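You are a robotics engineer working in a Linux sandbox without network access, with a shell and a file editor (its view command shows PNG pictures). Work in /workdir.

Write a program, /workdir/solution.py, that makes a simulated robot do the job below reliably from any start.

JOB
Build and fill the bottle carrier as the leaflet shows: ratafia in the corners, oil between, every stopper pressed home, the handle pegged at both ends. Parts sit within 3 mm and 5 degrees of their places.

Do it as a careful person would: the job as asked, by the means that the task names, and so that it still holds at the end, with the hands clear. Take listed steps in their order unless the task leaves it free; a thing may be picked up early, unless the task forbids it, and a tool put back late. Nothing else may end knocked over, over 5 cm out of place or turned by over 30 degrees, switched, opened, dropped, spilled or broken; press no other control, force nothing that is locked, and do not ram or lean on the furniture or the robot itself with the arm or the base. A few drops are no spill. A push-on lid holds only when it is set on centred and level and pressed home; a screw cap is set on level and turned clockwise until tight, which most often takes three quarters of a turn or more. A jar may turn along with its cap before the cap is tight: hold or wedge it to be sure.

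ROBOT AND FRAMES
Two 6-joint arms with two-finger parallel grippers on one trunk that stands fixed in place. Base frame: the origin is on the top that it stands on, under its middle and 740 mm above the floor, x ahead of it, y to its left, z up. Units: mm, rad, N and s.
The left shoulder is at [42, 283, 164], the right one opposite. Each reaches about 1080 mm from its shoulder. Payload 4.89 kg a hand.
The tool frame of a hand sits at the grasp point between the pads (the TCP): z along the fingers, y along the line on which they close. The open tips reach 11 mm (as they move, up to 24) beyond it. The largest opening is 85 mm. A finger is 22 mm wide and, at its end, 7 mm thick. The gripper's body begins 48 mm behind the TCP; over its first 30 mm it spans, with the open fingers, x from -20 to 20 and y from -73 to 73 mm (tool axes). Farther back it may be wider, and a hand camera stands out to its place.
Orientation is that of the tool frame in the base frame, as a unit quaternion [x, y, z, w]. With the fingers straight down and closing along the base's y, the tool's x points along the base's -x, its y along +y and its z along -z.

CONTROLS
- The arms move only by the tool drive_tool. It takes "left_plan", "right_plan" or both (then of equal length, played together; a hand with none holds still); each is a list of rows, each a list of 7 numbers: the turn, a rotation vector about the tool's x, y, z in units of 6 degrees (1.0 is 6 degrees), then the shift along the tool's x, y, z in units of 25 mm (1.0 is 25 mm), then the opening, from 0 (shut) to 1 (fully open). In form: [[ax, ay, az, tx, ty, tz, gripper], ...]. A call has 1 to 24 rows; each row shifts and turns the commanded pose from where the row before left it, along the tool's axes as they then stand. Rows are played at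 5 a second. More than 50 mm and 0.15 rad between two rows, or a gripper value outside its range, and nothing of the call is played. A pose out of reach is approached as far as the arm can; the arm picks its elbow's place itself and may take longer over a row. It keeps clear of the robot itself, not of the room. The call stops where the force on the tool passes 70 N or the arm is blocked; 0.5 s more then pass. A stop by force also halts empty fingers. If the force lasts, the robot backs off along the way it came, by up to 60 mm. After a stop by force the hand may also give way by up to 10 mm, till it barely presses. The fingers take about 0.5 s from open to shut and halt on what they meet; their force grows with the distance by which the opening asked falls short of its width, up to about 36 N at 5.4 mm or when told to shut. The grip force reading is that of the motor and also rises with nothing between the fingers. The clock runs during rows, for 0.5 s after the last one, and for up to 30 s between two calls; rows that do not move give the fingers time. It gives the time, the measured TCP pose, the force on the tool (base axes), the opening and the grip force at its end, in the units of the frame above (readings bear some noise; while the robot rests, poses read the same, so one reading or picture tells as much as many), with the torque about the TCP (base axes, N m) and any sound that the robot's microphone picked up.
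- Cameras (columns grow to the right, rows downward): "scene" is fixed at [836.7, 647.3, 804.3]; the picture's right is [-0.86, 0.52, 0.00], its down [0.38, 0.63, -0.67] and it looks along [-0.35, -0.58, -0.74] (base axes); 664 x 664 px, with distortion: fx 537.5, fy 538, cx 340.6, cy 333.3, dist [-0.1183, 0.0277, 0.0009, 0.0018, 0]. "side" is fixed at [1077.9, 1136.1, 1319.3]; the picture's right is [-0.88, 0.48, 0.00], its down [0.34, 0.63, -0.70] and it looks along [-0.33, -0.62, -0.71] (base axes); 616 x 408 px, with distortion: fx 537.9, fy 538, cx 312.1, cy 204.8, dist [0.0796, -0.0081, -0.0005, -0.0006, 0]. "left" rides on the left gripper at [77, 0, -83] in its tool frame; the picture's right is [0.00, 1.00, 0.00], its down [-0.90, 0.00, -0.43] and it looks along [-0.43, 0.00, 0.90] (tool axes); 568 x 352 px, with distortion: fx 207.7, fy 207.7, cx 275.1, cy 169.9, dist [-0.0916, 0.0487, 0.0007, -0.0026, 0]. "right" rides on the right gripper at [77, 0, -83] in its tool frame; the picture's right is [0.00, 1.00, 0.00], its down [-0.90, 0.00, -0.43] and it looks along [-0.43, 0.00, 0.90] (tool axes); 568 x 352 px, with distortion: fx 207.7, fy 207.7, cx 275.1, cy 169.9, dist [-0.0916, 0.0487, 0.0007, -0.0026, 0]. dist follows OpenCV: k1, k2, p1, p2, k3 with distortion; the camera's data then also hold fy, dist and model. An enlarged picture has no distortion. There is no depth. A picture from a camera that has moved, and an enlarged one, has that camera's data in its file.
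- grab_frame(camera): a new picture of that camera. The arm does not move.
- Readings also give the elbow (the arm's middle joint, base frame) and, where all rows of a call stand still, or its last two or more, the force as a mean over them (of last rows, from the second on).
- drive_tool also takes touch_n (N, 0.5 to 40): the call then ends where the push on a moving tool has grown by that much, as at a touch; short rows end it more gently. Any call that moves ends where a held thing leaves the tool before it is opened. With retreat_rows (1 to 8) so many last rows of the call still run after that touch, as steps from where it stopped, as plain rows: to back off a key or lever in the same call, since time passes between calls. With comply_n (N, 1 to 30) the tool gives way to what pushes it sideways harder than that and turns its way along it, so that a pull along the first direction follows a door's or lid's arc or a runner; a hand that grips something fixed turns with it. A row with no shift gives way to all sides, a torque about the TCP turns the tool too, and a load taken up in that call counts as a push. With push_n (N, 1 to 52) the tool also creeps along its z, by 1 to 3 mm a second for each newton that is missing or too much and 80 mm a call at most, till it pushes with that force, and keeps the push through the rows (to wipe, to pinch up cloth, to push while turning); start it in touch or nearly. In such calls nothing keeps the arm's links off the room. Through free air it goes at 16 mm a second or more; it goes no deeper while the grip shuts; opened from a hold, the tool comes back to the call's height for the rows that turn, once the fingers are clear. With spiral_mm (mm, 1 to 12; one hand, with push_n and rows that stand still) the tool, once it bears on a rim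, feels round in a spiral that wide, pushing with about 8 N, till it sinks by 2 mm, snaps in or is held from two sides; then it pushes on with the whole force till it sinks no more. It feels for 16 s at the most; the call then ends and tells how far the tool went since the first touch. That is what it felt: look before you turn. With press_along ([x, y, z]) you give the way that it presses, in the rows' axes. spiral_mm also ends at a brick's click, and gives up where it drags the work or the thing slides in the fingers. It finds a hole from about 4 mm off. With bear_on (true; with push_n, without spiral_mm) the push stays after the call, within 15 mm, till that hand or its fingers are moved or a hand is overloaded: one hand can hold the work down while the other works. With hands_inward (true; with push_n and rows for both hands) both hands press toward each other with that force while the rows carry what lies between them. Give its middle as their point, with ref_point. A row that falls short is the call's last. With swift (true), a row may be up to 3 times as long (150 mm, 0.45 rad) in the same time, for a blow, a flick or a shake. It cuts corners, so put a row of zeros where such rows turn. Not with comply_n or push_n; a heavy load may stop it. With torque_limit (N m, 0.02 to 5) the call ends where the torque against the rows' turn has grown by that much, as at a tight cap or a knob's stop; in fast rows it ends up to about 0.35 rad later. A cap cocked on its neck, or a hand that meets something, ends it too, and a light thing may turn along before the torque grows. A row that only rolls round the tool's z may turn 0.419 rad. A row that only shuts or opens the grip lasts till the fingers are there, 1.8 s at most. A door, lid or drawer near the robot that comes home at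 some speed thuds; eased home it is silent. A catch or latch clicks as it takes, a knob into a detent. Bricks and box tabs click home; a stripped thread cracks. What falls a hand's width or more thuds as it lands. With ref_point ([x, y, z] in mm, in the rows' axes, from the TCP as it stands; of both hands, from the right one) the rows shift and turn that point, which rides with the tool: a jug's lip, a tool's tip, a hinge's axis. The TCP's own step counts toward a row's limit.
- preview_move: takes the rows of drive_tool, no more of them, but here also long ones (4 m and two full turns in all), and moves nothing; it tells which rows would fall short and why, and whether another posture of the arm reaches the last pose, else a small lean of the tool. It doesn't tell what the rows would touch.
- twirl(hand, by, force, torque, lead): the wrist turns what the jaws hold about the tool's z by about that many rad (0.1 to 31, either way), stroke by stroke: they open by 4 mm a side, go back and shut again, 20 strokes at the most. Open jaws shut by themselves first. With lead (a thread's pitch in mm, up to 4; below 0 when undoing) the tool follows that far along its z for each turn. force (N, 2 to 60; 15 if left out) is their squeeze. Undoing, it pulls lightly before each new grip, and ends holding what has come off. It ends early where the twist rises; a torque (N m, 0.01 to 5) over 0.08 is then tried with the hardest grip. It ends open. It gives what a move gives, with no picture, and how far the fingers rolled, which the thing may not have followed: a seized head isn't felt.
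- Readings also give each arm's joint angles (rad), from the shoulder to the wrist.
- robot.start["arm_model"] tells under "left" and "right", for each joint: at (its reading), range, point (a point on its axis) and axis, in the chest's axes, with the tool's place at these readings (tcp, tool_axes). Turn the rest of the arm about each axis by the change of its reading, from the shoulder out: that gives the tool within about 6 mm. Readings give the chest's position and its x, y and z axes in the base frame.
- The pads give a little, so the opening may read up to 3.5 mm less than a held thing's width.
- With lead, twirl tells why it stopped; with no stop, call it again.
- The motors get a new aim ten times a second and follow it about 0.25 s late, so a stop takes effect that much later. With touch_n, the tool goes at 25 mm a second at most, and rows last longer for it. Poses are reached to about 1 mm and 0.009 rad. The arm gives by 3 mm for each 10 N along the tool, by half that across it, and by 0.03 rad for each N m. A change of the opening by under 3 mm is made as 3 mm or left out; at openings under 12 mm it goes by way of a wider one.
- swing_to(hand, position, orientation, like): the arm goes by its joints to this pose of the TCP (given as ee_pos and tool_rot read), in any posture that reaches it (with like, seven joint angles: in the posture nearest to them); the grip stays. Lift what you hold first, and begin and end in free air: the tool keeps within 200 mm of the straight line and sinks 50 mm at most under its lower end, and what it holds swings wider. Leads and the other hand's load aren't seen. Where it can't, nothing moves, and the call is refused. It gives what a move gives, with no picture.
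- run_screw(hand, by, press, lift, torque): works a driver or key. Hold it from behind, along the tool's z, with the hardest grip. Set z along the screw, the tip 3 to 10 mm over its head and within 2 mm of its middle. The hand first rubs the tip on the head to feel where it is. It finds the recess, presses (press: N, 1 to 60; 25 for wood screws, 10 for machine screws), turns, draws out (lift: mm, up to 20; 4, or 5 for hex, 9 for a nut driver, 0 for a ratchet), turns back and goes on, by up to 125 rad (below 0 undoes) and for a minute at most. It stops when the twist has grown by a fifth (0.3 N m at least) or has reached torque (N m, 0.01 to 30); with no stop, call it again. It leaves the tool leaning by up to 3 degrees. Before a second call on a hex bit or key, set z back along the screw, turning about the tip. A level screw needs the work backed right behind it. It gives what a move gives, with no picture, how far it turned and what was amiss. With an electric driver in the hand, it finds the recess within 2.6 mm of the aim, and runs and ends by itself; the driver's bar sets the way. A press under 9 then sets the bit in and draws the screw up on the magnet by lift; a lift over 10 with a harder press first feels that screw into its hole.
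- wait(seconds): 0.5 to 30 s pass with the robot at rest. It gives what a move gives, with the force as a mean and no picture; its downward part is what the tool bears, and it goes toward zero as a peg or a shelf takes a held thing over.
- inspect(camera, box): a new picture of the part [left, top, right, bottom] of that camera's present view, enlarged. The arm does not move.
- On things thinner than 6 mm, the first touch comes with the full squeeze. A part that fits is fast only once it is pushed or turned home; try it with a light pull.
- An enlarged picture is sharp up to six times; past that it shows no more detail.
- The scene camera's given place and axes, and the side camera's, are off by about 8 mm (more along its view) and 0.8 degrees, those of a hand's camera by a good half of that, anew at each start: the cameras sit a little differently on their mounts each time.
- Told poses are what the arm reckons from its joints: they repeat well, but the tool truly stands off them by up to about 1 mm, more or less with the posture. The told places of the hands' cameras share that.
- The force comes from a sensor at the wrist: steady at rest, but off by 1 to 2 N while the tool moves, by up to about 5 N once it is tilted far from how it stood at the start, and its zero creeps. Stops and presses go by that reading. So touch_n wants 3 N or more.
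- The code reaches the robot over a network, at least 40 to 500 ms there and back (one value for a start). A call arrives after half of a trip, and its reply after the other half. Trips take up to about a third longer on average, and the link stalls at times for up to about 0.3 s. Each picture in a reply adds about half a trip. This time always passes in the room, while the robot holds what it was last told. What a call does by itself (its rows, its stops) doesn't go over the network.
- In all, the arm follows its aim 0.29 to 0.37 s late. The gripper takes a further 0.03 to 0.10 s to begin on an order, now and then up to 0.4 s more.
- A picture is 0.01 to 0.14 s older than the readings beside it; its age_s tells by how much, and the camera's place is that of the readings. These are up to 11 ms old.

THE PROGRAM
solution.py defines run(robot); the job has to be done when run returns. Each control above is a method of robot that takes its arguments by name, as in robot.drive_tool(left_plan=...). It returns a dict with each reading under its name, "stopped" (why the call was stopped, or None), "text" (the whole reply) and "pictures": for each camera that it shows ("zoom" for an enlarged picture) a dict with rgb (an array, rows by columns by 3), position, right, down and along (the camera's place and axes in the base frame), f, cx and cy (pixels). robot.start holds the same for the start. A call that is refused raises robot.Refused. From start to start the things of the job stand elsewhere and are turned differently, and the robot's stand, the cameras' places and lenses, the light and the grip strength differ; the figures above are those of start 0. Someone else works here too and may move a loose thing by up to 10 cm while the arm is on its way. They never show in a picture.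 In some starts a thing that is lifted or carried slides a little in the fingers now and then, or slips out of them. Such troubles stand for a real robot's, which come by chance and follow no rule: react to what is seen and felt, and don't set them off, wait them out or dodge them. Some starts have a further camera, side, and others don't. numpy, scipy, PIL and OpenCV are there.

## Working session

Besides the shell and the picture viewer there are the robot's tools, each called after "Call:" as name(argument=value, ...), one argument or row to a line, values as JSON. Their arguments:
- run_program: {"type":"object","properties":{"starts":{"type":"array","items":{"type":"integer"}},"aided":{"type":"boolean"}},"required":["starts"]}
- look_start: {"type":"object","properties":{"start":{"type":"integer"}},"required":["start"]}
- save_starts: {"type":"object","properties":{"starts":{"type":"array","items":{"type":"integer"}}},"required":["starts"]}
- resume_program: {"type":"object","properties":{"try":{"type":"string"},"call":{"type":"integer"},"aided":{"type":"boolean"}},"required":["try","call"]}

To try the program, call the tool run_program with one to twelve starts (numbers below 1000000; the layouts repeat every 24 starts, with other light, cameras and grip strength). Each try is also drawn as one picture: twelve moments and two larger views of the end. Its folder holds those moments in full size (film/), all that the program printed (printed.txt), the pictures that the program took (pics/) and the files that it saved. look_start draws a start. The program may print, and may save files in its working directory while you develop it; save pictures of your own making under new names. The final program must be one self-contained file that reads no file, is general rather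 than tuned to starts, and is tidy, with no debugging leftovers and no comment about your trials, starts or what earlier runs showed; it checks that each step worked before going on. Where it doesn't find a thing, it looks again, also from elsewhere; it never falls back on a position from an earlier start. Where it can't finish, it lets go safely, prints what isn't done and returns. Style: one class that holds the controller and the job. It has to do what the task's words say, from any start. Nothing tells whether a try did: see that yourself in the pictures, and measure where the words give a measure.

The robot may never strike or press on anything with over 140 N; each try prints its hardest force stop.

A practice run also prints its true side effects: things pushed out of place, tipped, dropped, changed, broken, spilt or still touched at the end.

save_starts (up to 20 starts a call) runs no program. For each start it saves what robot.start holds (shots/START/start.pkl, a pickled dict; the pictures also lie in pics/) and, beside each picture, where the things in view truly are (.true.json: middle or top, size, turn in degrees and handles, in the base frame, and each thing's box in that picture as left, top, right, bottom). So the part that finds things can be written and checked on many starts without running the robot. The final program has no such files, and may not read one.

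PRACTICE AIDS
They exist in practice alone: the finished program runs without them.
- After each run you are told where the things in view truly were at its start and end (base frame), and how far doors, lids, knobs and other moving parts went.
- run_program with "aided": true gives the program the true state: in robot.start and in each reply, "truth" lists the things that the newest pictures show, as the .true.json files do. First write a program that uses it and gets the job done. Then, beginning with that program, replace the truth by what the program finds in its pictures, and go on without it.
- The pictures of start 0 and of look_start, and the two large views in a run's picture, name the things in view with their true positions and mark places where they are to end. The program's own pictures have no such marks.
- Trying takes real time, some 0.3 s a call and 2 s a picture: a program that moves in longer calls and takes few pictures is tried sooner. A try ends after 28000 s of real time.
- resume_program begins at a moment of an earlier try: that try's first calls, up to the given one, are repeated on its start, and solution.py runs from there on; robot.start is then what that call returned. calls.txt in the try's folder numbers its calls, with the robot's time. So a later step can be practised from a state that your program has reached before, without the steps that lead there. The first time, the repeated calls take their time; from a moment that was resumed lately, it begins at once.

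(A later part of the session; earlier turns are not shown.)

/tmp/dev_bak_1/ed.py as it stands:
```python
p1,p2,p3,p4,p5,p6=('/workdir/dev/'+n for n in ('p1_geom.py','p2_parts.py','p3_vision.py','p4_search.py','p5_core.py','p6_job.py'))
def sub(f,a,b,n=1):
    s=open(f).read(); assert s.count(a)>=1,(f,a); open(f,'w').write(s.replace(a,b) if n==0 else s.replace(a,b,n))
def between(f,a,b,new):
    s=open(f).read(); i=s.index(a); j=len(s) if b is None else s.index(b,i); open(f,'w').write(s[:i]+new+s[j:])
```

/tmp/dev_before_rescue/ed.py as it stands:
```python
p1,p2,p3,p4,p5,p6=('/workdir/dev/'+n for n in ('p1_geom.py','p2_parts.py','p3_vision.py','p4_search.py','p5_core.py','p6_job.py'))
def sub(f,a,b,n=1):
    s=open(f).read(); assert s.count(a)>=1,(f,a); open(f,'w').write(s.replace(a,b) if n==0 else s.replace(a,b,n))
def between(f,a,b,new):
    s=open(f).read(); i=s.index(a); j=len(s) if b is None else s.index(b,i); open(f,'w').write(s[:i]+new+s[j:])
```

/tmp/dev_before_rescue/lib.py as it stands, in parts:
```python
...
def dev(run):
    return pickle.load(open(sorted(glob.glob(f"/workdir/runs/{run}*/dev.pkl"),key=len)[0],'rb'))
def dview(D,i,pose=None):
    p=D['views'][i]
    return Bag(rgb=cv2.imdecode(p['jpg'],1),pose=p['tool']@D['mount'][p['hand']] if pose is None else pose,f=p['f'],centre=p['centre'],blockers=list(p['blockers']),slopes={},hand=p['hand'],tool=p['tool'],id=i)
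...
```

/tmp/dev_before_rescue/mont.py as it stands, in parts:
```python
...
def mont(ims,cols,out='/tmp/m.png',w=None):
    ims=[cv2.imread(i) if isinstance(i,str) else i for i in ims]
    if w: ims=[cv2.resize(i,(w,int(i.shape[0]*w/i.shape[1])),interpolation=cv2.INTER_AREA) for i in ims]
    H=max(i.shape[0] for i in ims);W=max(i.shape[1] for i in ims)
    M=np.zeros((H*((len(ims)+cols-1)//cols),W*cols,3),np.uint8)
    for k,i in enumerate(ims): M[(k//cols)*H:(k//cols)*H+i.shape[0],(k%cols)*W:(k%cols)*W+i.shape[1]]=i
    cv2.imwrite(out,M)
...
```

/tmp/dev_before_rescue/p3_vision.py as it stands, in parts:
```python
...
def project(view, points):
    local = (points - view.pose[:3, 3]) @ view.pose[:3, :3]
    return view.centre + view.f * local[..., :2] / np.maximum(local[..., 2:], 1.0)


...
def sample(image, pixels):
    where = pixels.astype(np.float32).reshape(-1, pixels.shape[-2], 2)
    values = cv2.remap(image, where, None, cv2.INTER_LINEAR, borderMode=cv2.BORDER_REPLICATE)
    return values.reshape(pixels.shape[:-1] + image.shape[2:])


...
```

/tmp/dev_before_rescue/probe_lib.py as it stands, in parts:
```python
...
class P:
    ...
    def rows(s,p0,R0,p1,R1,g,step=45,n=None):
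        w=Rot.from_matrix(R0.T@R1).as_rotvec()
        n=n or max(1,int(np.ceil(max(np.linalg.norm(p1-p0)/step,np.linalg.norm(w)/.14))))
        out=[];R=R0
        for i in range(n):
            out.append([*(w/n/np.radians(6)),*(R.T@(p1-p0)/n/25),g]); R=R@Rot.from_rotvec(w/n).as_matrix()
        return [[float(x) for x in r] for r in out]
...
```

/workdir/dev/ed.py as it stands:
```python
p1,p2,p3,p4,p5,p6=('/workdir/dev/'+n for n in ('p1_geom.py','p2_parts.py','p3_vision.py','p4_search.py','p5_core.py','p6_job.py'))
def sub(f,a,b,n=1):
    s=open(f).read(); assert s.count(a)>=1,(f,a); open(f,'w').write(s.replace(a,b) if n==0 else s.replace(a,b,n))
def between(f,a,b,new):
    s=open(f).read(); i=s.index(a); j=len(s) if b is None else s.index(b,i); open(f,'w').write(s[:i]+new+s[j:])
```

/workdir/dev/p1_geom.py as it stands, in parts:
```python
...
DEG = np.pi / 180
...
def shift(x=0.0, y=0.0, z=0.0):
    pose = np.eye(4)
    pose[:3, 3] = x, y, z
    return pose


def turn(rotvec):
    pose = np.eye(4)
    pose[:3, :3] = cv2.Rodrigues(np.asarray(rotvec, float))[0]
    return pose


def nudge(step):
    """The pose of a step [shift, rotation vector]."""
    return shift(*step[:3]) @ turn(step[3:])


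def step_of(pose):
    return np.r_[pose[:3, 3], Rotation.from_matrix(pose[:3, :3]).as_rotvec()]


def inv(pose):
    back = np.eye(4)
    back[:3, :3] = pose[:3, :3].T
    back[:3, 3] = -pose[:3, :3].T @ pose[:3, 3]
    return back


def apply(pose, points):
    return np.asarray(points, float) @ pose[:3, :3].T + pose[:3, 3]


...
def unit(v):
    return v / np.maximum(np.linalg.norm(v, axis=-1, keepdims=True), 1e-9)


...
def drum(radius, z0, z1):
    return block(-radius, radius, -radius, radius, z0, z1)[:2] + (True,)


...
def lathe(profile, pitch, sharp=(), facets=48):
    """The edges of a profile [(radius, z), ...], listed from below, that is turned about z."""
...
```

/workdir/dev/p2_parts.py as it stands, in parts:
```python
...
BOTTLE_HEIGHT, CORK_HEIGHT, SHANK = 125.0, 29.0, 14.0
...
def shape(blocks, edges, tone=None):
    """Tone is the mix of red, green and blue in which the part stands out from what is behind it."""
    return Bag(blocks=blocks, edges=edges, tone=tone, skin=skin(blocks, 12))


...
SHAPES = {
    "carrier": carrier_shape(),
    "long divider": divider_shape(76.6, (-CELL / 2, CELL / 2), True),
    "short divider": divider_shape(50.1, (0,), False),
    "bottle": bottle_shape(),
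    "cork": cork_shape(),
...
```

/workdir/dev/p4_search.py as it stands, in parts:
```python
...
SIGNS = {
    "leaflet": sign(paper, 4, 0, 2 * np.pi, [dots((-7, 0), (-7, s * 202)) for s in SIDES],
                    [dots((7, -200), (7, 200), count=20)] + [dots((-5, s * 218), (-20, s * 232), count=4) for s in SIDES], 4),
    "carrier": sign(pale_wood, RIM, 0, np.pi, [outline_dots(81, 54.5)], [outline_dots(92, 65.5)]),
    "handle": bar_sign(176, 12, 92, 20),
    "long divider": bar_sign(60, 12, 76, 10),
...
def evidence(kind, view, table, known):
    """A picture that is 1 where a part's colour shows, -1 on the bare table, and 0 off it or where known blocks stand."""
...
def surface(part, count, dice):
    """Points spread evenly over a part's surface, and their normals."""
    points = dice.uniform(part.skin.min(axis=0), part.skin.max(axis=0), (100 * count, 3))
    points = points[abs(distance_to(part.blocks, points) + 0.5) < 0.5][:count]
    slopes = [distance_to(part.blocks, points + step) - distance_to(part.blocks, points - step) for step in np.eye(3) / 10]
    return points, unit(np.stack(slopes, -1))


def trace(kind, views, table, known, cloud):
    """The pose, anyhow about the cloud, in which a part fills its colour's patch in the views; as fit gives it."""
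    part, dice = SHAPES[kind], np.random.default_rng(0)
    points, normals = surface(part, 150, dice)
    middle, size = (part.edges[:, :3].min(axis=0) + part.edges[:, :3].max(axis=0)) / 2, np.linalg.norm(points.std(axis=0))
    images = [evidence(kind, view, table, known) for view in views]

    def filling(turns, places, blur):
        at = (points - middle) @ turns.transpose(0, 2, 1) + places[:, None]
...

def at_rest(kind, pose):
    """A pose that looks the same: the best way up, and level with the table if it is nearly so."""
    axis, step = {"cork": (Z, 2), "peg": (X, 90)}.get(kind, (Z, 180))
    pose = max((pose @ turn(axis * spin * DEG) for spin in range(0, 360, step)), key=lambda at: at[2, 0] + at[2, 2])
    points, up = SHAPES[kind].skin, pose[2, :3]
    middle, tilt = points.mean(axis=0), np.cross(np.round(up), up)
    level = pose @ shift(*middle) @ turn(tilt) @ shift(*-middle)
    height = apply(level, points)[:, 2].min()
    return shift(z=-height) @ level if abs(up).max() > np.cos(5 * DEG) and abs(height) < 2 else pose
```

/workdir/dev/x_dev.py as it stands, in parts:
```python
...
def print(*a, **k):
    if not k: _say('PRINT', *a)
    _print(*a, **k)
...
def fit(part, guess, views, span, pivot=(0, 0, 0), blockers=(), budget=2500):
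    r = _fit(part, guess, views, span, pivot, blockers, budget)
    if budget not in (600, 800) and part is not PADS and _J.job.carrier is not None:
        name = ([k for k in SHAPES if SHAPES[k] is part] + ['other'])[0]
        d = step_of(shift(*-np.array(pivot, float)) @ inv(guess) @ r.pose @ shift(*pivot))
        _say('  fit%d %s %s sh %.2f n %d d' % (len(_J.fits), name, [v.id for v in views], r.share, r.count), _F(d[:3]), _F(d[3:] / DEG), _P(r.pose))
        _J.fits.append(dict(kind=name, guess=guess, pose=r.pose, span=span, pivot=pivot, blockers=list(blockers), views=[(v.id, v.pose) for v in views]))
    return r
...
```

View /tmp/m.png

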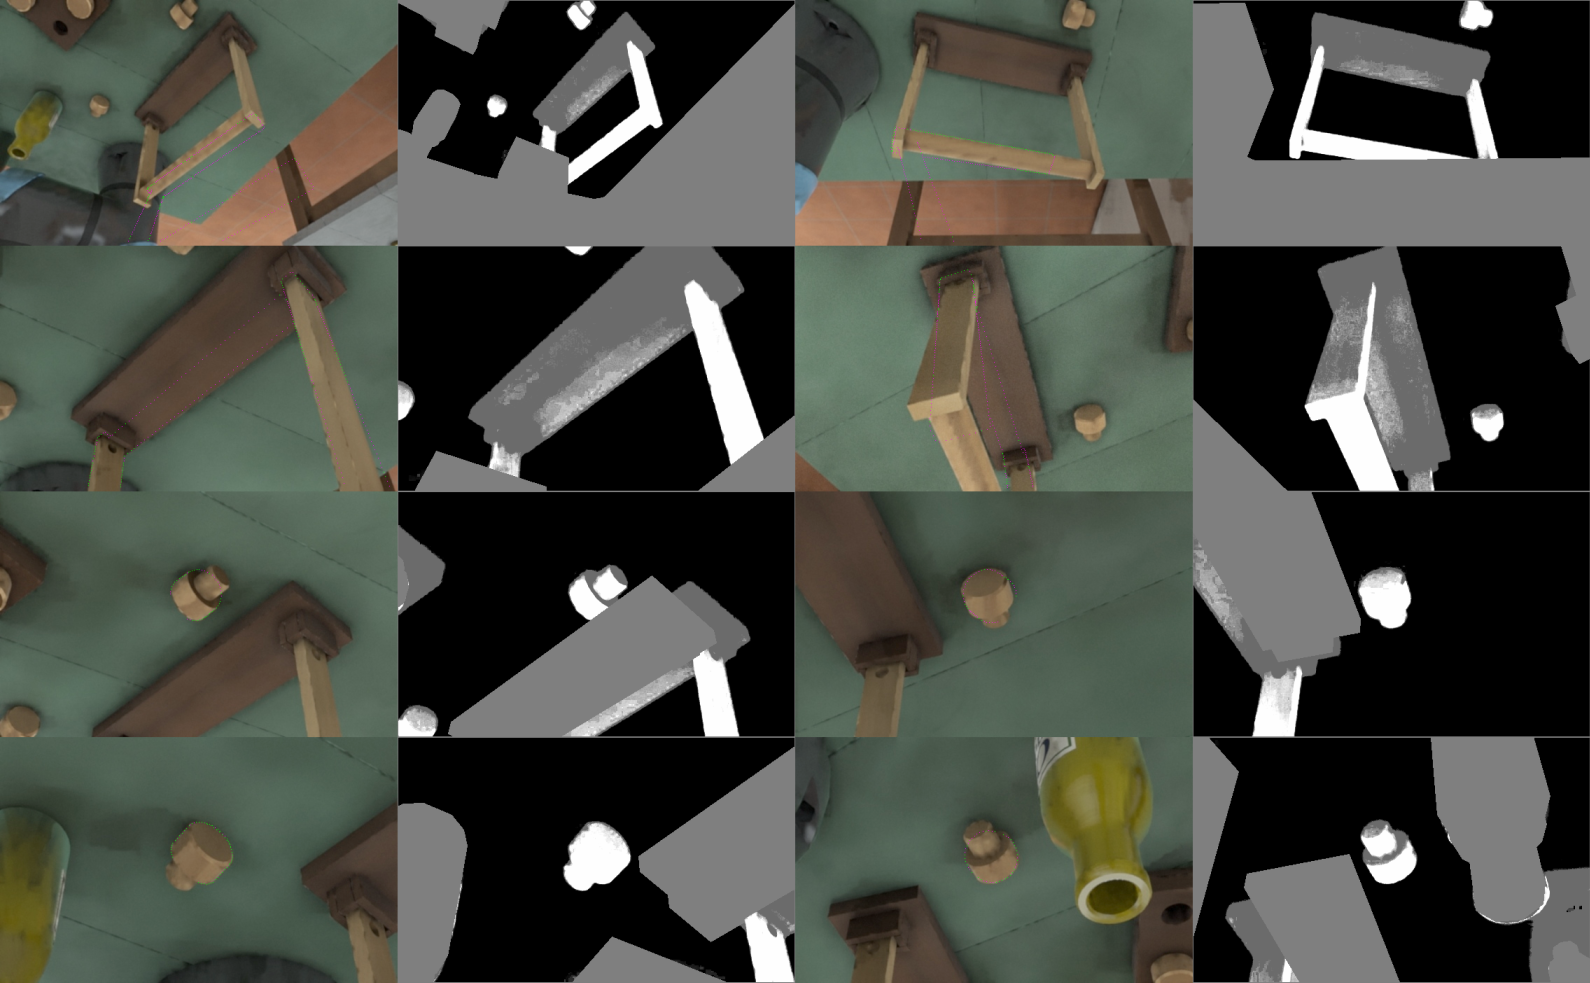

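```bash
cd /workdir; export OMP_NUM_THREADS=1 OPENBLAS_NUM_THREADS=1; sed -n 120,230p dev/p1_geom.py; python3 - <<'E'
exec(open('/workdir/dev/lib.py').read())
D=dev('044_start87'); ims=[]
for k,c in ((5,(370.6,-366.7,14)),(6,(182,-312,14))):
    f=D['fits'][k]
    for i,pose in f['views']:
        v=dview(D,i,pose); u,w=project(v,np.array([c]))[0].astype(int)
        ims.append(cv2.resize((255*(v.rgb[max(w-60,0):w+60,max(u-60,0):u+60,::-1]/255.)**.7).astype('u1'),(360,360),interpolation=cv2.INTER_CUBIC))
mont(ims,3)
E
```

```text
def placed(pose, blocks):
    return [(pose @ frame, half, is_round) for frame, half, is_round in blocks]


def pack(blocks):
    """Blocks as arrays of their axes, middles, half sizes and roundness."""
    frames, halves, is_round = (np.array(column) for column in zip(*blocks))
    return frames[:, :3, :3], frames[:, :3, 3], halves, is_round


def distances(packed, points):
    """The signed distance from each packed block to each point."""
    axes, middles, halves, is_round = packed
    local = abs((points[None] - middles[:, None]) @ axes)
    local[is_round, :, :2] = np.linalg.norm(local[is_round, :, :2], axis=2, keepdims=True) * [1, 0]
    out = local - halves[:, None]
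    return np.linalg.norm(np.maximum(out, 0), axis=2) + np.minimum(out.max(axis=2), 0)


def distance_to(blocks, points):
    return distances(pack(blocks), points).min(axis=0)


def gap(some, others):
    """The least distance between two sets of spheres, each given as middles and radii."""
    return (np.linalg.norm(some[0][:, None] - others[0], axis=2) - some[1][:, None] - others[1]).min()


def hidden(eye, points, blocks):
    """Which of the points lie behind a block."""
    if not blocks or not len(points):
        return np.zeros(len(points), bool)
    axes, middles, halves, is_round = pack(blocks)
    origin = (eye - middles)[:, None] @ axes
    way = unit(points - eye)[None] @ axes
    way[abs(way) < 1e-9] = 1e-9
    a, b = (-halves[:, None] - origin) / way, (halves[:, None] - origin) / way
    enter, leave = np.minimum(a, b), np.maximum(a, b)
    o, w = origin[is_round, :, :2], way[is_round, :, :2]
    nearest = -(o * w).sum(2) / (w * w).sum(2)
    room = halves[is_round, :1] ** 2 - ((o + w * nearest[..., None]) ** 2).sum(2)
    chord = np.sqrt(np.maximum(room, 0) / (w * w).sum(2))
    enter[is_round, :, :2], leave[is_round, :, :2] = (nearest - chord)[..., None], (nearest + chord)[..., None]
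    enter, leave = enter.max(axis=2), leave.min(axis=2)
    return ((leave > enter + 0.5) & (leave > 5) & (enter < np.linalg.norm(points - eye, axis=1) - 2)).any(axis=0)


def skin(blocks, pitch):
    """Points all over the blocks' surfaces."""
    points = []
    for frame, half, is_round in blocks:
        ticks = [np.linspace(-1, 1, int(2 * h / pitch) + 2) for h in half]
        grid = np.stack(np.meshgrid(*ticks), -1).reshape(-1, 3)
        grid = grid[abs(grid).max(axis=1) > 0.999]
        if is_round:
            grid[:, :2] = unit(grid[:, :2]) * abs(grid[:, :2]).max(axis=1, keepdims=True)
        points.append(apply(frame, grid * half))
    return np.vstack(points)


# ---------------------------------------------------------------- edges
# An edge sample is a row: point, direction, the normals of its two faces, and
# whether it shows also where both faces are seen.

def ridge(a, b, normal1, normal2, pitch, sharp=True):
    a, b = np.asarray(a, float), np.asarray(b, float)
    count = max(1, round(np.linalg.norm(b - a) / pitch))
    points = a + (b - a) * ((np.arange(count) + 0.5) / count)[:, None]
    return np.c_[points, np.tile(np.r_[unit(b - a), normal1, normal2, sharp], (count, 1))]


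def edges_of(blocks, pitch):
    """The outer edges of blocks that are joined to one body."""
    rows = []
    for frame, half, _ in blocks:
        for along, first, second in ((X, Z, Y), (Y, Z, X), (Z, X, Y)):
            for n1, n2 in ((first * i, second * j) for i in (1, -1) for j in (1, -1)):
                middle = frame[:3, 3] + (n1 + n2) * half
                n1, n2 = (n2, n1) if n1[2] < 0 else (n1, n2)
                rows.append(ridge(middle - along * half, middle + along * half, n1, n2, pitch, n1[2] > 0))
    rows = np.vstack(rows)
    aside = (rows[:, 6:9] - rows[:, 9:12]) * 0.3
    return rows[(distance_to(blocks, rows[:, :3] + aside) > 0) & (distance_to(blocks, rows[:, :3] - aside) > 0)]


def lathe(profile, pitch, sharp=(), facets=48):
    """The edges of a profile [(radius, z), ...], listed from below, that is turned about z."""
    profile = np.array(profile, float)
    slopes = unit(np.diff(profile, axis=0))
    normals = np.c_[slopes[:, 1], np.zeros(len(slopes)), -slopes[:, 0]]
    points = np.c_[profile[:, 0], np.zeros(len(profile)), profile[:, 1]]
    half = turn(Z * np.pi / facets)[:3, :3]
    rows = [ridge(points[i], points[i + 1], half @ n, half.T @ n, pitch, False)
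            for i, n in enumerate(normals) if abs(n[2]) < 0.6]
    rows += [np.r_[points[i], Y, normals[i], normals[i - 1], i in sharp][None] for i in range(1, len(normals))]
    return np.vstack([moved(turn(Z * 2 * np.pi * k / facets), np.vstack(rows)) for k in range(facets)])


def ring(radius, facets=48):
    """The edge of a hole in a face that looks along z."""
    row = np.r_[X * radius, Y, Z, -X, True][None]
    return np.vstack([moved(turn(Z * 2 * np.pi * k / facets), row) for k in range(facets)])


def moved(pose, edges):
    turned = (edges[:, :12].reshape(-1, 4, 3) @ pose[:3, :3].T).reshape(-1, 12)
    return np.c_[turned[:, :3] + pose[:3, 3], turned[:, 3:], edges[:, 12]]
```

View /tmp/m.png

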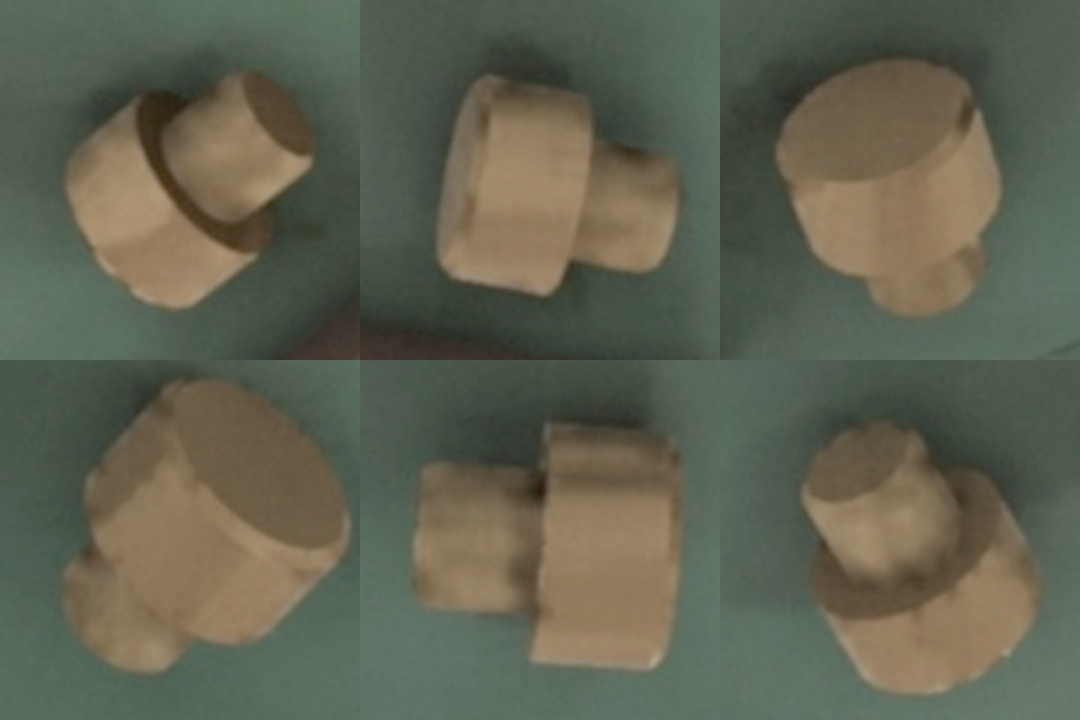

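```bash
cd /workdir; export OMP_NUM_THREADS=1 OPENBLAS_NUM_THREADS=1; grep -h TRACE runs/040_start72/log.txt runs/041_start4/log.txt | cut -c1-200
python3 - <<'E'
exec(open('/workdir/dev/ed.py').read())
between(p2,"    head = [(0, SHANK)","\n\ndef handle_shape",'''    profile = [(0, 0), (7.4, 0), (8.3, 4), (8.3, SHANK), (13.5, SHANK), (13.5, 27.5), (12.05, CORK_HEIGHT), (0, CORK_HEIGHT)]
    return shape([drum(8.3, 0, SHANK), drum(13.5, SHANK, 27.5)], lathe(profile, 2, sharp=(5, 6)))
''')
E
cat > /tmp/t8.py <<'E'
exec(open('/workdir/dev/lib.py').read())
import glob
for run in ('039_start43','039_start46','039_start120'):
  D=dev(run); rows=[]
  for f in D['fits']:
    if f['kind']!='cork': continue
    vs=[dview(D,i,p) for i,p in f['views']]
    r=fit(SHAPES['cork'],f['guess'],vs,f['span'],f['pivot'],f['blockers'])
    d=step_of(inv(f['pose'])@r.pose)
    rows.append(np.r_[f['span'][2],r.share,r.count,d[:3],d[3:]/DEG])
  print(run); print(np.round(np.array(rows)[:14],2))
E
python3 /tmp/t8.py; grep -h "fit.* cork" runs/039_start43/log.txt | head -14 | cut -c1-130
```

```text
 573.3 #214 TRACE fit0 short divider [21, 22, 23, 24, 25, 26] cloud 1075 [415.3 -337.8 28.2] -> (390.2 -334.0 1.7|58.9 t88.2) zz 0.03 sh 0.91 merit 0.70 n 1413 low -1.3
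 714.5 #271 TRACE fit0 handle [24, 25, 26, 27, 28, 29] cloud 2456 [420.2 366.4 95.7] -> (325.8 372.4 120.6|-6.3 t79.2) zz -0.19 sh 0.37 merit 0.16 n 541 low -3.8
 756.8 #284 TRACE fit1 handle [30, 31, 32, 33, 34, 35] cloud 499 [349.9 -218.7 41.1] -> (268.4 -149.8 181.1|-37.3 t5.1) zz -1.00 sh 0.20 merit 0.02 n 134 low -1.6
 793.2 #296 TRACE fit2 handle [36, 37, 38, 39, 40] cloud 112 [430.6 80.8 24.3] -> (433.0 51.3 194.2|-87.8 t8.5) zz -0.99 sh 0.13 merit 0.00 n 89 low 7.2
 832.0 #309 TRACE fit3 handle [41, 42, 43, 44, 45, 46] cloud 63 [409.9 -313.5 45.4] -> (372.2 -161.9 173.8|86.5 t7.3) zz -0.99 sh 0.27 merit 0.02 n 45 low -3.1
 871.5 #322 TRACE fit4 long divider [47, 48, 49, 50, 51, 52] cloud 1220 [371.0 -256.8 35.6] -> (369.8 -237.7 52.7|-66.2 t38.1) zz -0.79 sh 0.79 merit 0.36 n 1588 low 10.2
 911.3 #335 TRACE fit5 short divider [53, 54, 55, 56, 57, 58] cloud 503 [389.9 -282.8 32.6] -> (342.8 -297.2 19.2|114.6 t11.2) zz 0.98 sh 0.62 merit 0.12 n 885 low 11.5
 951.0 #348 TRACE fit6 short divider [59, 60, 61, 62, 63, 64] cloud 163 [348.5 -296.6 55.6] -> (350.5 -299.7 13.1|-64.3 t0.1) zz 1.00 sh 0.87 merit 0.15 n 1218 low 13.1
 991.8 #360 TRACE fit7 short divider [65, 66, 67, 68, 69] cloud 119 [325.6 378.1 63.0] -> (367.9 390.5 120.0|177.1 t10.8) zz -0.98 sh 0.32 merit 0.02 n 295 low 70.1
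1025.8 #372 TRACE fit8 short divider [70, 71, 72, 73, 74] cloud 112 [430.6 80.8 24.3] -> (414.5 47.1 55.6|-104.9 t19.7) zz -0.94 sh 0.22 merit 0.01 n 179 low 4.6
1067.1 #387 TRACE fit9 short divider [75, 76, 77, 78, 79, 80] cloud 55 [508.3 366.4 67.0] -> (472.4 375.6 66.6|-58.9 t85.6) zz -0.08 sh 0.10 merit 0.00 n 51 low 12.8
1110.2 #402 TRACE fit10 cork [81, 82, 83, 84, 85, 86] cloud 203 [429.0 197.8 31.0] -> (428.8 197.5 5.2|26.8 t0.8) zz 1.00 sh 0.90 merit 0.44 n 547 low 5.1
1150.9 #417 TRACE fit11 cork [87, 88, 89, 90, 91, 92] cloud 176 [430.2 245.8 25.8] -> (382.2 247.5 7.6|175.6 t1.4) zz 1.00 sh 0.80 merit 0.41 n 541 low 7.4
1184.7 #429 TRACE fit12 cork [93, 94, 95, 96, 97] cloud 108 [430.6 80.8 23.3] -> (430.2 80.0 0.0|-8.5 t0.0) zz 1.00 sh 0.78 merit 0.38 n 404 low -0.0
1220.6 #440 TRACE fit13 cork [98, 99, 100, 101, 102] cloud 59 [323.3 381.2 49.7] -> (331.0 367.3 99.5|99.7 t53.7) zz -0.59 sh 0.33 merit 0.04 n 101 low 72.9
1258.7 #453 TRACE fit14 cork [103, 104, 105, 106, 107, 108] cloud 51 [410.1 -315.7 41.2] -> (412.2 -316.8 57.8|108.8 t17.3) zz -0.95 sh 0.36 merit 0.01 n 113 low 27.8
1298.5 #468 TRACE fit15 cork [109, 110, 111, 112, 113, 114] cloud 20 [508.8 371.8 51.2] -> (507.3 340.6 100.4|86.0 t24.3) zz -0.91 sh 0.27 merit 0.00 n 85 low 70.0
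1534.2 #543 TRACE fit24 handle [134, 135, 136, 137, 138, 139] cloud 3034 [422.5 364.6 87.4] -> (511.8 363.9 93.3|-77.3 t90.0) zz 0.00 sh 0.37 merit 0.17 n 580 low 0.0
1578.1 #555 TRACE fit25 short divider [140, 141, 142, 143, 144] cloud 124 [325.7 377.5 62.3] -> (374.8 355.0 135.0|-6.2 t22.0) zz 0.93 sh 0.30 merit 0.02 n 288 low 128.2
1616.9 #570 TRACE fit26 short divider [145, 146, 147, 148, 149, 150] cloud 35 [508.6 366.9 73.7] -> (499.8 339.8 95.6|9.1 t76.4) zz 0.23 sh 0.24 merit 0.00 n 197 low 47.2
1655.8 #585 TRACE fit27 cork [151, 152, 153, 154, 155, 156] cloud 191 [430.0 245.7 28.8] -> (430.6 245.1 4.7|-47.2 t1.8) zz 1.00 sh 0.71 merit 0.35 n 435 low 4.5
1899.7 #666 TRACE fit30 handle [183, 184, 185, 186, 187, 188] cloud 2438 [420.4 366.4 96.3] -> (502.8 371.7 83.7|-58.6 t86.1) zz 0.07 sh 0.49 merit 0.16 n 802 low -10.0
1940.3 #680 TRACE fit31 handle [189, 190, 191, 192, 193, 194] cloud 305 [419.8 -210.6 91.7] -> (380.2 -169.7 212.0|101.2 t11.4) zz -0.98 sh 0.21 merit 0.00 n 240 low 27.3
1980.8 #693 TRACE fit32 handle [195, 196, 197, 198, 199, 200] cloud 163 [409.3 -317.6 47.1] -> (416.4 -163.9 208.6|92.6 t47.1) zz -0.68 sh 0.52 merit 0.00 n 12 low 20.7
2020.1 #706 TRACE fit33 handle [201, 202, 203, 204, 205, 206] cloud 59 [365.6 -328.6 54.8] -> (369.6 -311.7 178.1|175.6 t4.4) zz -1.00 sh 0.06 merit -0.01 n 43 low -2.5
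2061.3 #719 TRACE fit34 long divider [207, 208, 209, 210, 211, 212] cloud 570 [395.8 -292.6 37.1] -> (407.5 -311.6 12.7|110.5 t3.8) zz 1.00 sh 0.48 merit 0.07 n 1068 low 12.5
2103.5 #732 TRACE fit35 long divider [213, 214, 215, 216, 217, 218] cloud 411 [349.8 -297.9 43.5] -> (409.3 -315.5 13.7|-69.4 t3.9) zz 1.00 sh 0.59 merit 0.07 n 1130 low 13.2
2143.5 #746 TRACE fit36 long divider [219, 220, 221, 222, 223, 224] cloud 154 [420.1 -211.6 58.5] -> (334.5 -290.6 45.4|-134.7 t76.6) zz -0.23 sh 0.37 merit 0.07 n 274 low -5.7
2182.4 #758 TRACE fit37 long divider [225, 226, 227, 228, 229] cloud 114 [326.1 377.2 63.8] -> (404.1 363.3 205.8|177.6 t2.6) zz -1.00 sh 0.41 merit 0.03 n 188 low 152.5
2220.4 #771 TRACE fit38 short divider [230, 231, 232, 233, 234, 235] cloud 570 [395.8 -292.6 37.1] -> (399.4 -289.8 12.7|110.5 t3.9) zz 1.00 sh 0.83 merit 0.20 n 1186 low 12.2
2259.3 #784 TRACE fit39 short divider [236, 237, 238, 239, 240, 241] cloud 411 [349.8 -297.9 43.5] -> (399.7 -290.1 13.2|110.5 t3.8) zz 1.00 sh 0.83 merit 0.17 n 1122 low 12.9
2297.2 #798 TRACE fit40 short divider [242, 243, 244, 245, 246, 247] cloud 154 [420.1 -211.6 58.5] -> (376.0 -299.3 60.3|-146.0 t62.2) zz -0.47 sh 0.37 merit 0.09 n 260 low 15.3
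2334.7 #810 TRACE fit41 short divider [248, 249, 250, 251, 252] cloud 114 [326.1 377.2 63.8] -> (366.8 390.3 121.0|-3.1 t14.2) zz -0.97 sh 0.35 merit 0.02 n 340 low 71.8
2372.6 #825 TRACE fit42 short divider [253, 254, 255, 256, 257, 258] cloud 58 [508.2 365.9 66.9] -> (489.8 345.1 108.2|153.8 t66.7) zz -0.39 sh 0.17 merit 0.00 n 187 low 42.4
2555.8 #890 TRACE fit43 handle [283, 284, 285, 286, 287, 288] cloud 2431 [420.3 366.3 96.0] -> (312.2 373.5 119.8|-7.6 t78.2) zz -0.21 sh 0.36 merit 0.15 n 531 low -7.6
2594.6 #904 TRACE fit44 handle [289, 290, 291, 292, 293, 294] cloud 305 [419.7 -210.3 91.6] -> (339.5 -181.0 219.2|98.4 t24.5) zz -0.91 sh 0.25 merit -0.02 n 272 low 40.5
2633.7 #917 TRACE fit45 handle [295, 296, 297, 298, 299, 300] cloud 161 [409.5 -316.8 48.1] -> (391.0 -284.2 197.8|48.0 t8.8) zz -0.99 sh 0.24 merit -0.00 n 203 low 13.3
2671.2 #930 TRACE fit46 handle [301, 302, 303, 304, 305, 306] cloud 70 [365.1 -328.1 54.5] -> (382.1 -284.6 180.1|49.9 t4.8) zz -1.00 sh 0.12 merit -0.01 n 58 low -1.6
2710.4 #943 TRACE fit47 long divider [307, 308, 309, 310, 311, 312] cloud 529 [396.5 -293.2 37.6] -> (387.5 -266.5 12.5|-69.3 t0.6) zz 1.00 sh 0.48 merit 0.07 n 1071 low 12.0
2751.1 #956 TRACE fit48 long divider [313, 314, 315, 316, 317, 318] cloud 390 [350.5 -297.5 45.0] -> (407.0 -309.1 13.8|110.5 t4.0) zz 1.00 sh 0.56 merit 0.06 n 1093 low 13.4
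2790.1 #970 TRACE fit49 long divider [319, 320, 321, 322, 323, 324] cloud 149 [419.9 -210.5 58.2] -> (324.8 -283.9 24.4|-144.5 t80.6) zz -0.16 sh 0.33 merit 0.06 n 252 low -5.7
2831.1 #982 TRACE fit50 long divider [325, 326, 327, 328, 329] cloud 119 [326.0 376.9 63.3] -> (323.5 402.4 119.0|-24.0 t88.2) zz -0.03 sh 0.27 merit 0.01 n 264 low 40.8
2870.5 #995 TRACE fit51 short divider [330, 331, 332, 333, 334, 335] cloud 529 [396.5 -293.2 37.6] -> (399.5 -290.2 12.3|-69.4 t3.9) zz 1.00 sh 0.87 merit 0.22 n 1231 low 12.1
2910.8 #1008 TRACE fit52 short divider [336, 337, 338, 339, 340, 341] cloud 390 [350.5 -297.5 45.0] -> (354.6 -299.6 13.2|-69.2 t0.2) zz 1.00 sh 0.86 merit 0.17 n 1165 low 13.1
2950.8 #1022 TRACE fit53 short divider [342, 343, 344, 345, 346, 347] cloud 149 [419.9 -210.5 58.2] -> (337.8 -257.6 37.7|-159.8 t78.2) zz -0.20 sh 0.53 merit 0.09 n 378 low 11.8
2990.5 #1034 TRACE fit54 short divider [348, 349, 350, 351, 352] cloud 119 [326.0 376.9 63.3] -> (374.0 365.5 200.4|-2.0 t5.9) zz -0.99 sh 0.43 merit 0.04 n 208 low 148.8
3032.1 #1049 TRACE fit55 short divider [353, 354, 355, 356, 357, 358] cloud 54 [508.4 365.6 67.9] -> (497.3 336.3 65.9|0.5 t76.5) zz 0.23 sh 0.21 merit 0.00 n 179 low 17.6
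039_start43
[[  0.     0.9  118.    -0.    -0.     0.     0.     0.     0.  ]
 [  1.2    0.86 104.     0.11  -0.01  -0.09  -0.    -0.08  -0.  ]
 [  4.     0.85 102.     0.22  -0.01  -0.1   -0.    -0.26  -0.  ]
 [  0.     0.98 128.     0.     0.     0.     0.     0.     0.  ]
 [  1.2    0.89 106.     0.04   0.    -0.03   0.    -0.05   0.  ]
 [  4.     0.89 106.     0.05   0.    -0.05  -0.    -0.05  -0.  ]
 [  0.     0.91 119.    -0.     0.     0.     0.     0.     0.  ]
 [  1.2    0.91 110.     0.18  -0.    -0.12  -0.    -0.17   0.  ]
 [  4.     0.92 110.     0.25   0.    -0.19   0.    -0.22   0.  ]
 [  0.     0.86 113.    -0.    -0.     0.     0.     0.     0.  ]
 [  1.2    0.88 103.    -0.1   -0.     0.02   0.     0.14   0.  ]
 [  4.     0.91 106.    -0.05  -0.     0.05  -0.     0.04  -0.  ]
 [  0.     0.97 127.    -0.     0.     0.     0.     0.     0.  ]
 [  1.2    0.93 110.    -0.2    0.     0.06   0.     0.26   0.  ]]
039_start46
[[  0.     0.95 125.    -0.    -0.     0.     0.     0.     0.  ]
 [  1.2    0.8   95.     0.04   0.     0.03  -0.    -0.1   -0.  ]
 [  4.     0.86 102.     0.09  -0.01  -0.1   -0.    -0.06   0.  ]
 [  0.     0.97 128.     0.     0.     0.     0.     0.     0.  ]
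 [  1.2    0.84 103.     0.09  -0.    -0.06   0.    -0.11  -0.  ]
 [  4.     0.85 104.     0.13  -0.    -0.08   0.    -0.15  -0.  ]
 [  0.     0.89 117.    -0.    -0.     0.     0.     0.     0.  ]
 [  1.2    0.85 104.    -0.01  -0.02  -0.     0.     0.01   0.  ]
 [  4.     0.87 105.    -0.19  -0.03   0.11   0.     0.21   0.  ]
 [  0.     0.91 119.    -0.    -0.     0.     0.     0.     0.  ]
 [  1.2    0.84 102.    -0.03   0.01   0.02   0.     0.05   0.  ]
 [  4.     0.86 104.     0.01   0.01   0.    -0.    -0.01  -0.  ]
 [  0.     0.99 131.    -0.     0.     0.     0.     0.     0.  ]
 [  1.2    0.8   98.    -0.28   0.03   0.18   0.     0.28  -0.  ]]
039_start120
[[  0.     0.94 123.    -0.     0.     0.     0.     0.     0.  ]
 [  1.2    0.83 102.    -0.02   0.     0.01  -0.     0.02  -0.  ]
 [  4.     0.87 107.    -0.44   0.     0.31  -0.     0.39  -0.  ]
 [  0.     0.91 119.    -0.    -0.     0.     0.     0.     0.  ]
 [  1.2    0.92 111.     0.05   0.    -0.07  -0.    -0.01  -0.  ]
 [  4.     0.91 110.     0.07   0.01  -0.14   0.     0.04  -0.  ]
 [  0.     0.98 129.     0.     0.     0.     0.     0.     0.  ]
 [  1.2    0.9  108.    -0.04   0.     0.01  -0.     0.06  -0.  ]
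 [  4.     0.9  108.     0.01   0.    -0.01  -0.    -0.    -0.  ]
 [  0.     0.99 127.    -0.    -0.     0.     0.     0.     0.  ]
 [  1.2    0.9  102.    -0.45  -0.02   0.17  -0.     0.2    0.  ]
 [  4.     0.9  102.     0.52  -0.01  -0.22   0.    -0.21   0.  ]
 [  0.     0.96 125.    -0.    -0.     0.     0.     0.     0.  ]
 [  1.2    0.9  104.     0.37  -0.    -0.17  -0.    -0.11  -0.  ]]
 647.2 #292   fit67 cork [73] sh 0.90 n 118 d [0.4 0.3 0.0] [0.0 0.0 0.0] (405.8 179.7 6.0|0.0 t0.0)
 662.5 #299   fit68 cork [74] sh 0.93 n 94 d [-0.6 0.1 0.2] [-0.0 -0.0 -0.0] (424.6 -54.9 166.9|-65.5 t0.1)
 662.5 #299   fit69 cork [74] sh 0.93 n 93 d [-0.7 0.1 0.3] [0.0 0.1 0.0] (424.5 -54.7 167.0|-65.5 t0.2)
 703.5 #316   fit71 cork [75] sh 0.98 n 128 d [-0.1 -0.3 0.0] [0.0 0.0 0.0] (357.6 184.6 6.0|0.0 t0.0)
 719.5 #324   fit72 cork [76] sh 0.92 n 89 d [0.4 0.1 -0.0] [0.0 0.2 -0.0] (476.3 -67.3 165.8|-15.6 t0.4)
 719.5 #324   fit73 cork [76] sh 0.92 n 89 d [0.4 0.1 -0.1] [-0.0 0.2 0.0] (476.3 -67.3 165.7|-15.6 t0.4)
 759.5 #341   fit75 cork [77] sh 0.92 n 120 d [0.2 0.1 0.0] [0.0 0.0 0.0] (400.4 132.0 6.0|0.0 t0.0)
 786.6 #356   fit76 cork [78] sh 0.96 n 95 d [-0.3 0.1 0.2] [0.0 -0.2 0.0] (437.9 -2.8 166.8|-64.7 t0.3)
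 786.6 #356   fit77 cork [78] sh 0.95 n 94 d [-0.4 0.1 0.4] [0.0 -0.1 -0.0] (437.8 -2.7 167.0|-64.7 t0.2)
 823.1 #373   fit79 cork [79] sh 0.87 n 114 d [-0.1 0.1 0.0] [0.0 0.0 0.0] (394.7 84.0 6.0|0.0 t0.0)
 835.7 #379   fit80 cork [80] sh 0.94 n 92 d [-0.2 0.3 0.4] [-0.0 0.0 0.0] (488.4 -17.4 167.3|-65.1 t0.3)
 835.7 #379   fit81 cork [80] sh 0.94 n 90 d [-0.4 0.3 0.6] [-0.0 0.1 0.0] (488.4 -17.3 167.5|-65.1 t0.4)
 868.5 #393   fit83 cork [81] sh 0.97 n 127 d [0.1 -0.1 0.0] [0.0 0.0 0.0] (352.5 137.0 6.0|0.0 t0.0)
 894.1 #407   fit84 cork [82] sh 0.99 n 99 d [-0.1 0.0 0.3] [-0.0 -0.0 -0.0] (410.5 -104.7 167.9|-45.4 t0.3)
```

```bash
cd /workdir; export OMP_NUM_THREADS=1 OPENBLAS_NUM_THREADS=1; python3 - <<'E'
exec(open('/workdir/dev/ed.py').read())
between(p4,"def trace(","def at_rest",'''def scatter(kind, points, cloud, count, dice):
    """Turns and places that put one of the points into the cloud; in most, the part rests square on the table or in a holder."""
    square = np.arange(count) % 4 > 0
    turns = Rotation.from_rotvec(Z * dice.uniform(0, 2 * np.pi, (count, 1))) * Rotation.create_group("O")[dice.integers(24, size=count)]
    turns = np.where(square[:, None, None], turns.as_matrix(), Rotation.from_quat(dice.normal(size=(count, 4))).as_matrix())
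    turned = points @ turns.transpose(0, 2, 1)
    places = dice.choice(cloud, count) - turned[np.arange(count), dice.integers(len(points), size=count)]
    places[square, 2] = (dice.choice([0, SIGNS[kind].base], count) - turned[..., 2].min(axis=1))[square]
    return turns, places


def trace(kind, views, table, known, cloud):
    """The pose, anyhow about the cloud, in which a part fills its colour's patch in the views; as fit gives it."""
    part, dice = SHAPES[kind], np.random.default_rng(0)
    points, normals = surface(part, 150, dice)
    middle, size = (points.min(axis=0) + points.max(axis=0)) / 2, np.linalg.norm(points.std(axis=0))
    images = [evidence(kind, view, table, known) for view in views]
    gaps = [ndimage.distance_transform_edt(image < 0.4) * np.linalg.norm(view.pose[:3, 3] - cloud[0]) / view.f
            for view, image in zip(views, images)]

    def filling(turns, places, reach):
        at = (points - middle) @ turns.transpose(0, 2, 1) + places[:, None]
        score = np.minimum(at[..., 2].min(axis=1) + 2, 0) / 50
        for view, image, away in zip(views, images, gaps):
            near = np.where(image == 0, 0, np.maximum(2 * np.exp(-away / reach) - 1, image)).astype(np.float32)
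            facing = abs((unit(places - view.pose[:3, 3])[:, None] @ turns)[:, 0] @ normals.T)
            score += (facing * sample(near, project(view, at))).sum(axis=1) / facing.sum(axis=1) / len(views)
        return score

    turns, places = scatter(kind, points - middle, cloud, 1200, dice)
    for stride in np.geomspace(size / 3, 0.6, 30):
        steps = dice.normal(size=(len(turns), 8, 6)) * stride * np.linspace(0, 1, 8)[:, None]
        turns = Rotation.from_rotvec(steps[..., 3:].reshape(-1, 3) / size).as_matrix() @ turns.repeat(8, axis=0)
        places = (places[:, None] + steps[..., :3]).reshape(-1, 3)
        scores = filling(turns, places, 0.3 + stride).reshape(-1, 8)
        best = (8 * np.arange(len(scores)) + scores.argmax(axis=1))[np.argsort(-scores.max(axis=1))]
        turns, places = turns[best[:len(best) * 7 // 8]], places[best[:len(best) * 7 // 8]]
    results = []
    for k, (rotation, place) in enumerate(zip(turns, places)):
        guess = nudge(np.r_[place, Rotation.from_matrix(rotation).as_rotvec()]) @ turn(X * np.pi * (k % 3 == 2)) @ shift(*-middle)
        result = fit(part, guess, views, [2.5] * 3 + [3 / size] * 3, middle, known, 800)
        result.merit = result.share * filling(result.pose[None, :3, :3], apply(result.pose, middle)[None], 0.3)[0]
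        results.append(result)
    best = max(results, key=lambda result: result.merit)
    best.pose = at_rest(kind, best.pose)
    return best


''')
E
cat > /tmp/t9.py <<'E'
exec(open('/workdir/dev/lib.py').read())
cases=[('044_start87',0,'handle 288,-422,100 up'),('044_start87',1,'handle'),('044_start87',5,'cork lying 370,-367'),('044_start87',6,'cork lying 182,-312'),('044_start87',7,'none'),
('042_start4',0,'long 355,-246,32 t39'),('042_start4',4,'cork up 430,80'),('040_start72',0,'flat short'),('041_start4',0,'handle 419,365,100'),('041_start4',4,'long 355,-246,32 t39'),('041_start4',5,'short 392,-281 t8'),('041_start4',10,'cork 428,197,21'),('041_start4',11,'cork 430,245,21'),('041_start4',12,'cork 430,80'),('041_start4',36,'long on end 420,-211'),('041_start4',13,'none')]
if len(sys.argv)>1: cases=[cases[int(a)] for a in sys.argv[1:]]
Ds={}
for run,k,note in cases:
    D=Ds[run]=Ds.get(run) or dev(run); f=D['fits'][k]; vs=[dview(D,i,p) for i,p in f['views']]
    t=time.time(); r=trace(f['kind'],vs,D['table'],f['blockers'],f['cloud']); sk=SHAPES[f['kind']].skin
    print(run,k,len(vs),'%-24s'%note,'->',np.round(apply(r.pose,(sk.min(0)+sk.max(0))/2),0),'z',np.round(r.pose[:3,2],2),'xz %.2f'%r.pose[2,0],'sh %.2f mer %.2f low %.1f  %.0fs'%(r.share,r.merit,apply(r.pose,sk)[:,2].min(),time.time()-t),flush=True)
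E
python3 /tmp/t9.py
```

```text
044_start87 0 2 handle 288,-422,100 up   -> [ 288. -422.   99.] z [-0.  0.  1.] xz 0.00 sh 0.93 mer 0.58 low 11.7  3s
044_start87 1 4 handle                   -> [ 288. -423.   91.] z [-0.  0.  1.] xz 0.00 sh 0.71 mer 0.14 low 3.9  5s
044_start87 5 3 cork lying 370,-367      -> [ 370. -370.   11.] z [0.12 0.55 0.83] xz 0.56 sh 0.37 mer 0.32 low -4.9  3s
044_start87 6 3 cork lying 182,-312      -> [ 182. -312.   13.] z [ 0.99 -0.11 -0.  ] xz 1.00 sh 0.85 mer 0.74 low 0.0  3s
044_start87 7 3 none                     -> [ 372. -442.   68.] z [-0.14 -0.07 -0.99] xz 0.15 sh 0.21 mer 0.10 low 52.2  3s
042_start4 0 6 long 355,-246,32 t39     -> [ 356. -244.   33.] z [0.57 0.27 0.78] xz 0.02 sh 0.83 mer 0.69 low 10.2  7s
042_start4 4 5 cork up 430,80           -> [430.  80.  14.] z [-0.  0.  1.] xz 0.00 sh 0.77 mer 0.44 low -0.0  5s
040_start72 0 6 flat short               -> [ 412. -347.    3.] z [ 0.86 -0.52  0.  ] xz 0.00 sh 0.91 mer 0.91 low 0.0  7s
041_start4 0 6 handle 419,365,100       -> [419. 365.  99.] z [-0. -0.  1.] xz 0.00 sh 0.94 mer 0.92 low 11.9  8s
041_start4 4 6 long 355,-246,32 t39     -> [ 361. -242.   33.] z [-0.19 -0.17 -0.97] xz 0.08 sh 0.57 mer 0.53 low 2.5  7s
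041_start4 5 6 short 392,-281 t8        -> [ 348. -301.   37.] z [0.1  0.05 0.99] xz 0.01 sh 0.77 mer 0.64 low 11.4  6s
041_start4 10 6 cork 428,197,21          -> [429. 197.  20.] z [-0.02 -0.01  1.  ] xz 0.02 sh 0.92 mer 0.92 low 6.1  5s
041_start4 11 6 cork 430,245,21          -> [430. 246.  21.] z [ 0.   -0.01  1.  ] xz 0.01 sh 0.85 mer 0.85 low 7.4  5s
041_start4 12 5 cork 430,80              -> [430.  80.  16.] z [ 0.01 -0.01  1.  ] xz 0.01 sh 0.76 mer 0.75 low 2.5  4s
041_start4 36 6 long on end 420,-211     -> [ 419. -212.   77.] z [ 0.39 -0.92  0.  ] xz 1.00 sh 0.87 mer 0.84 low 0.0  5s
041_start4 13 5 none                     -> [329. 379.  84.] z [-0.12  0.88 -0.45] xz 0.89 sh 0.29 mer 0.06 low 66.1  5s
```

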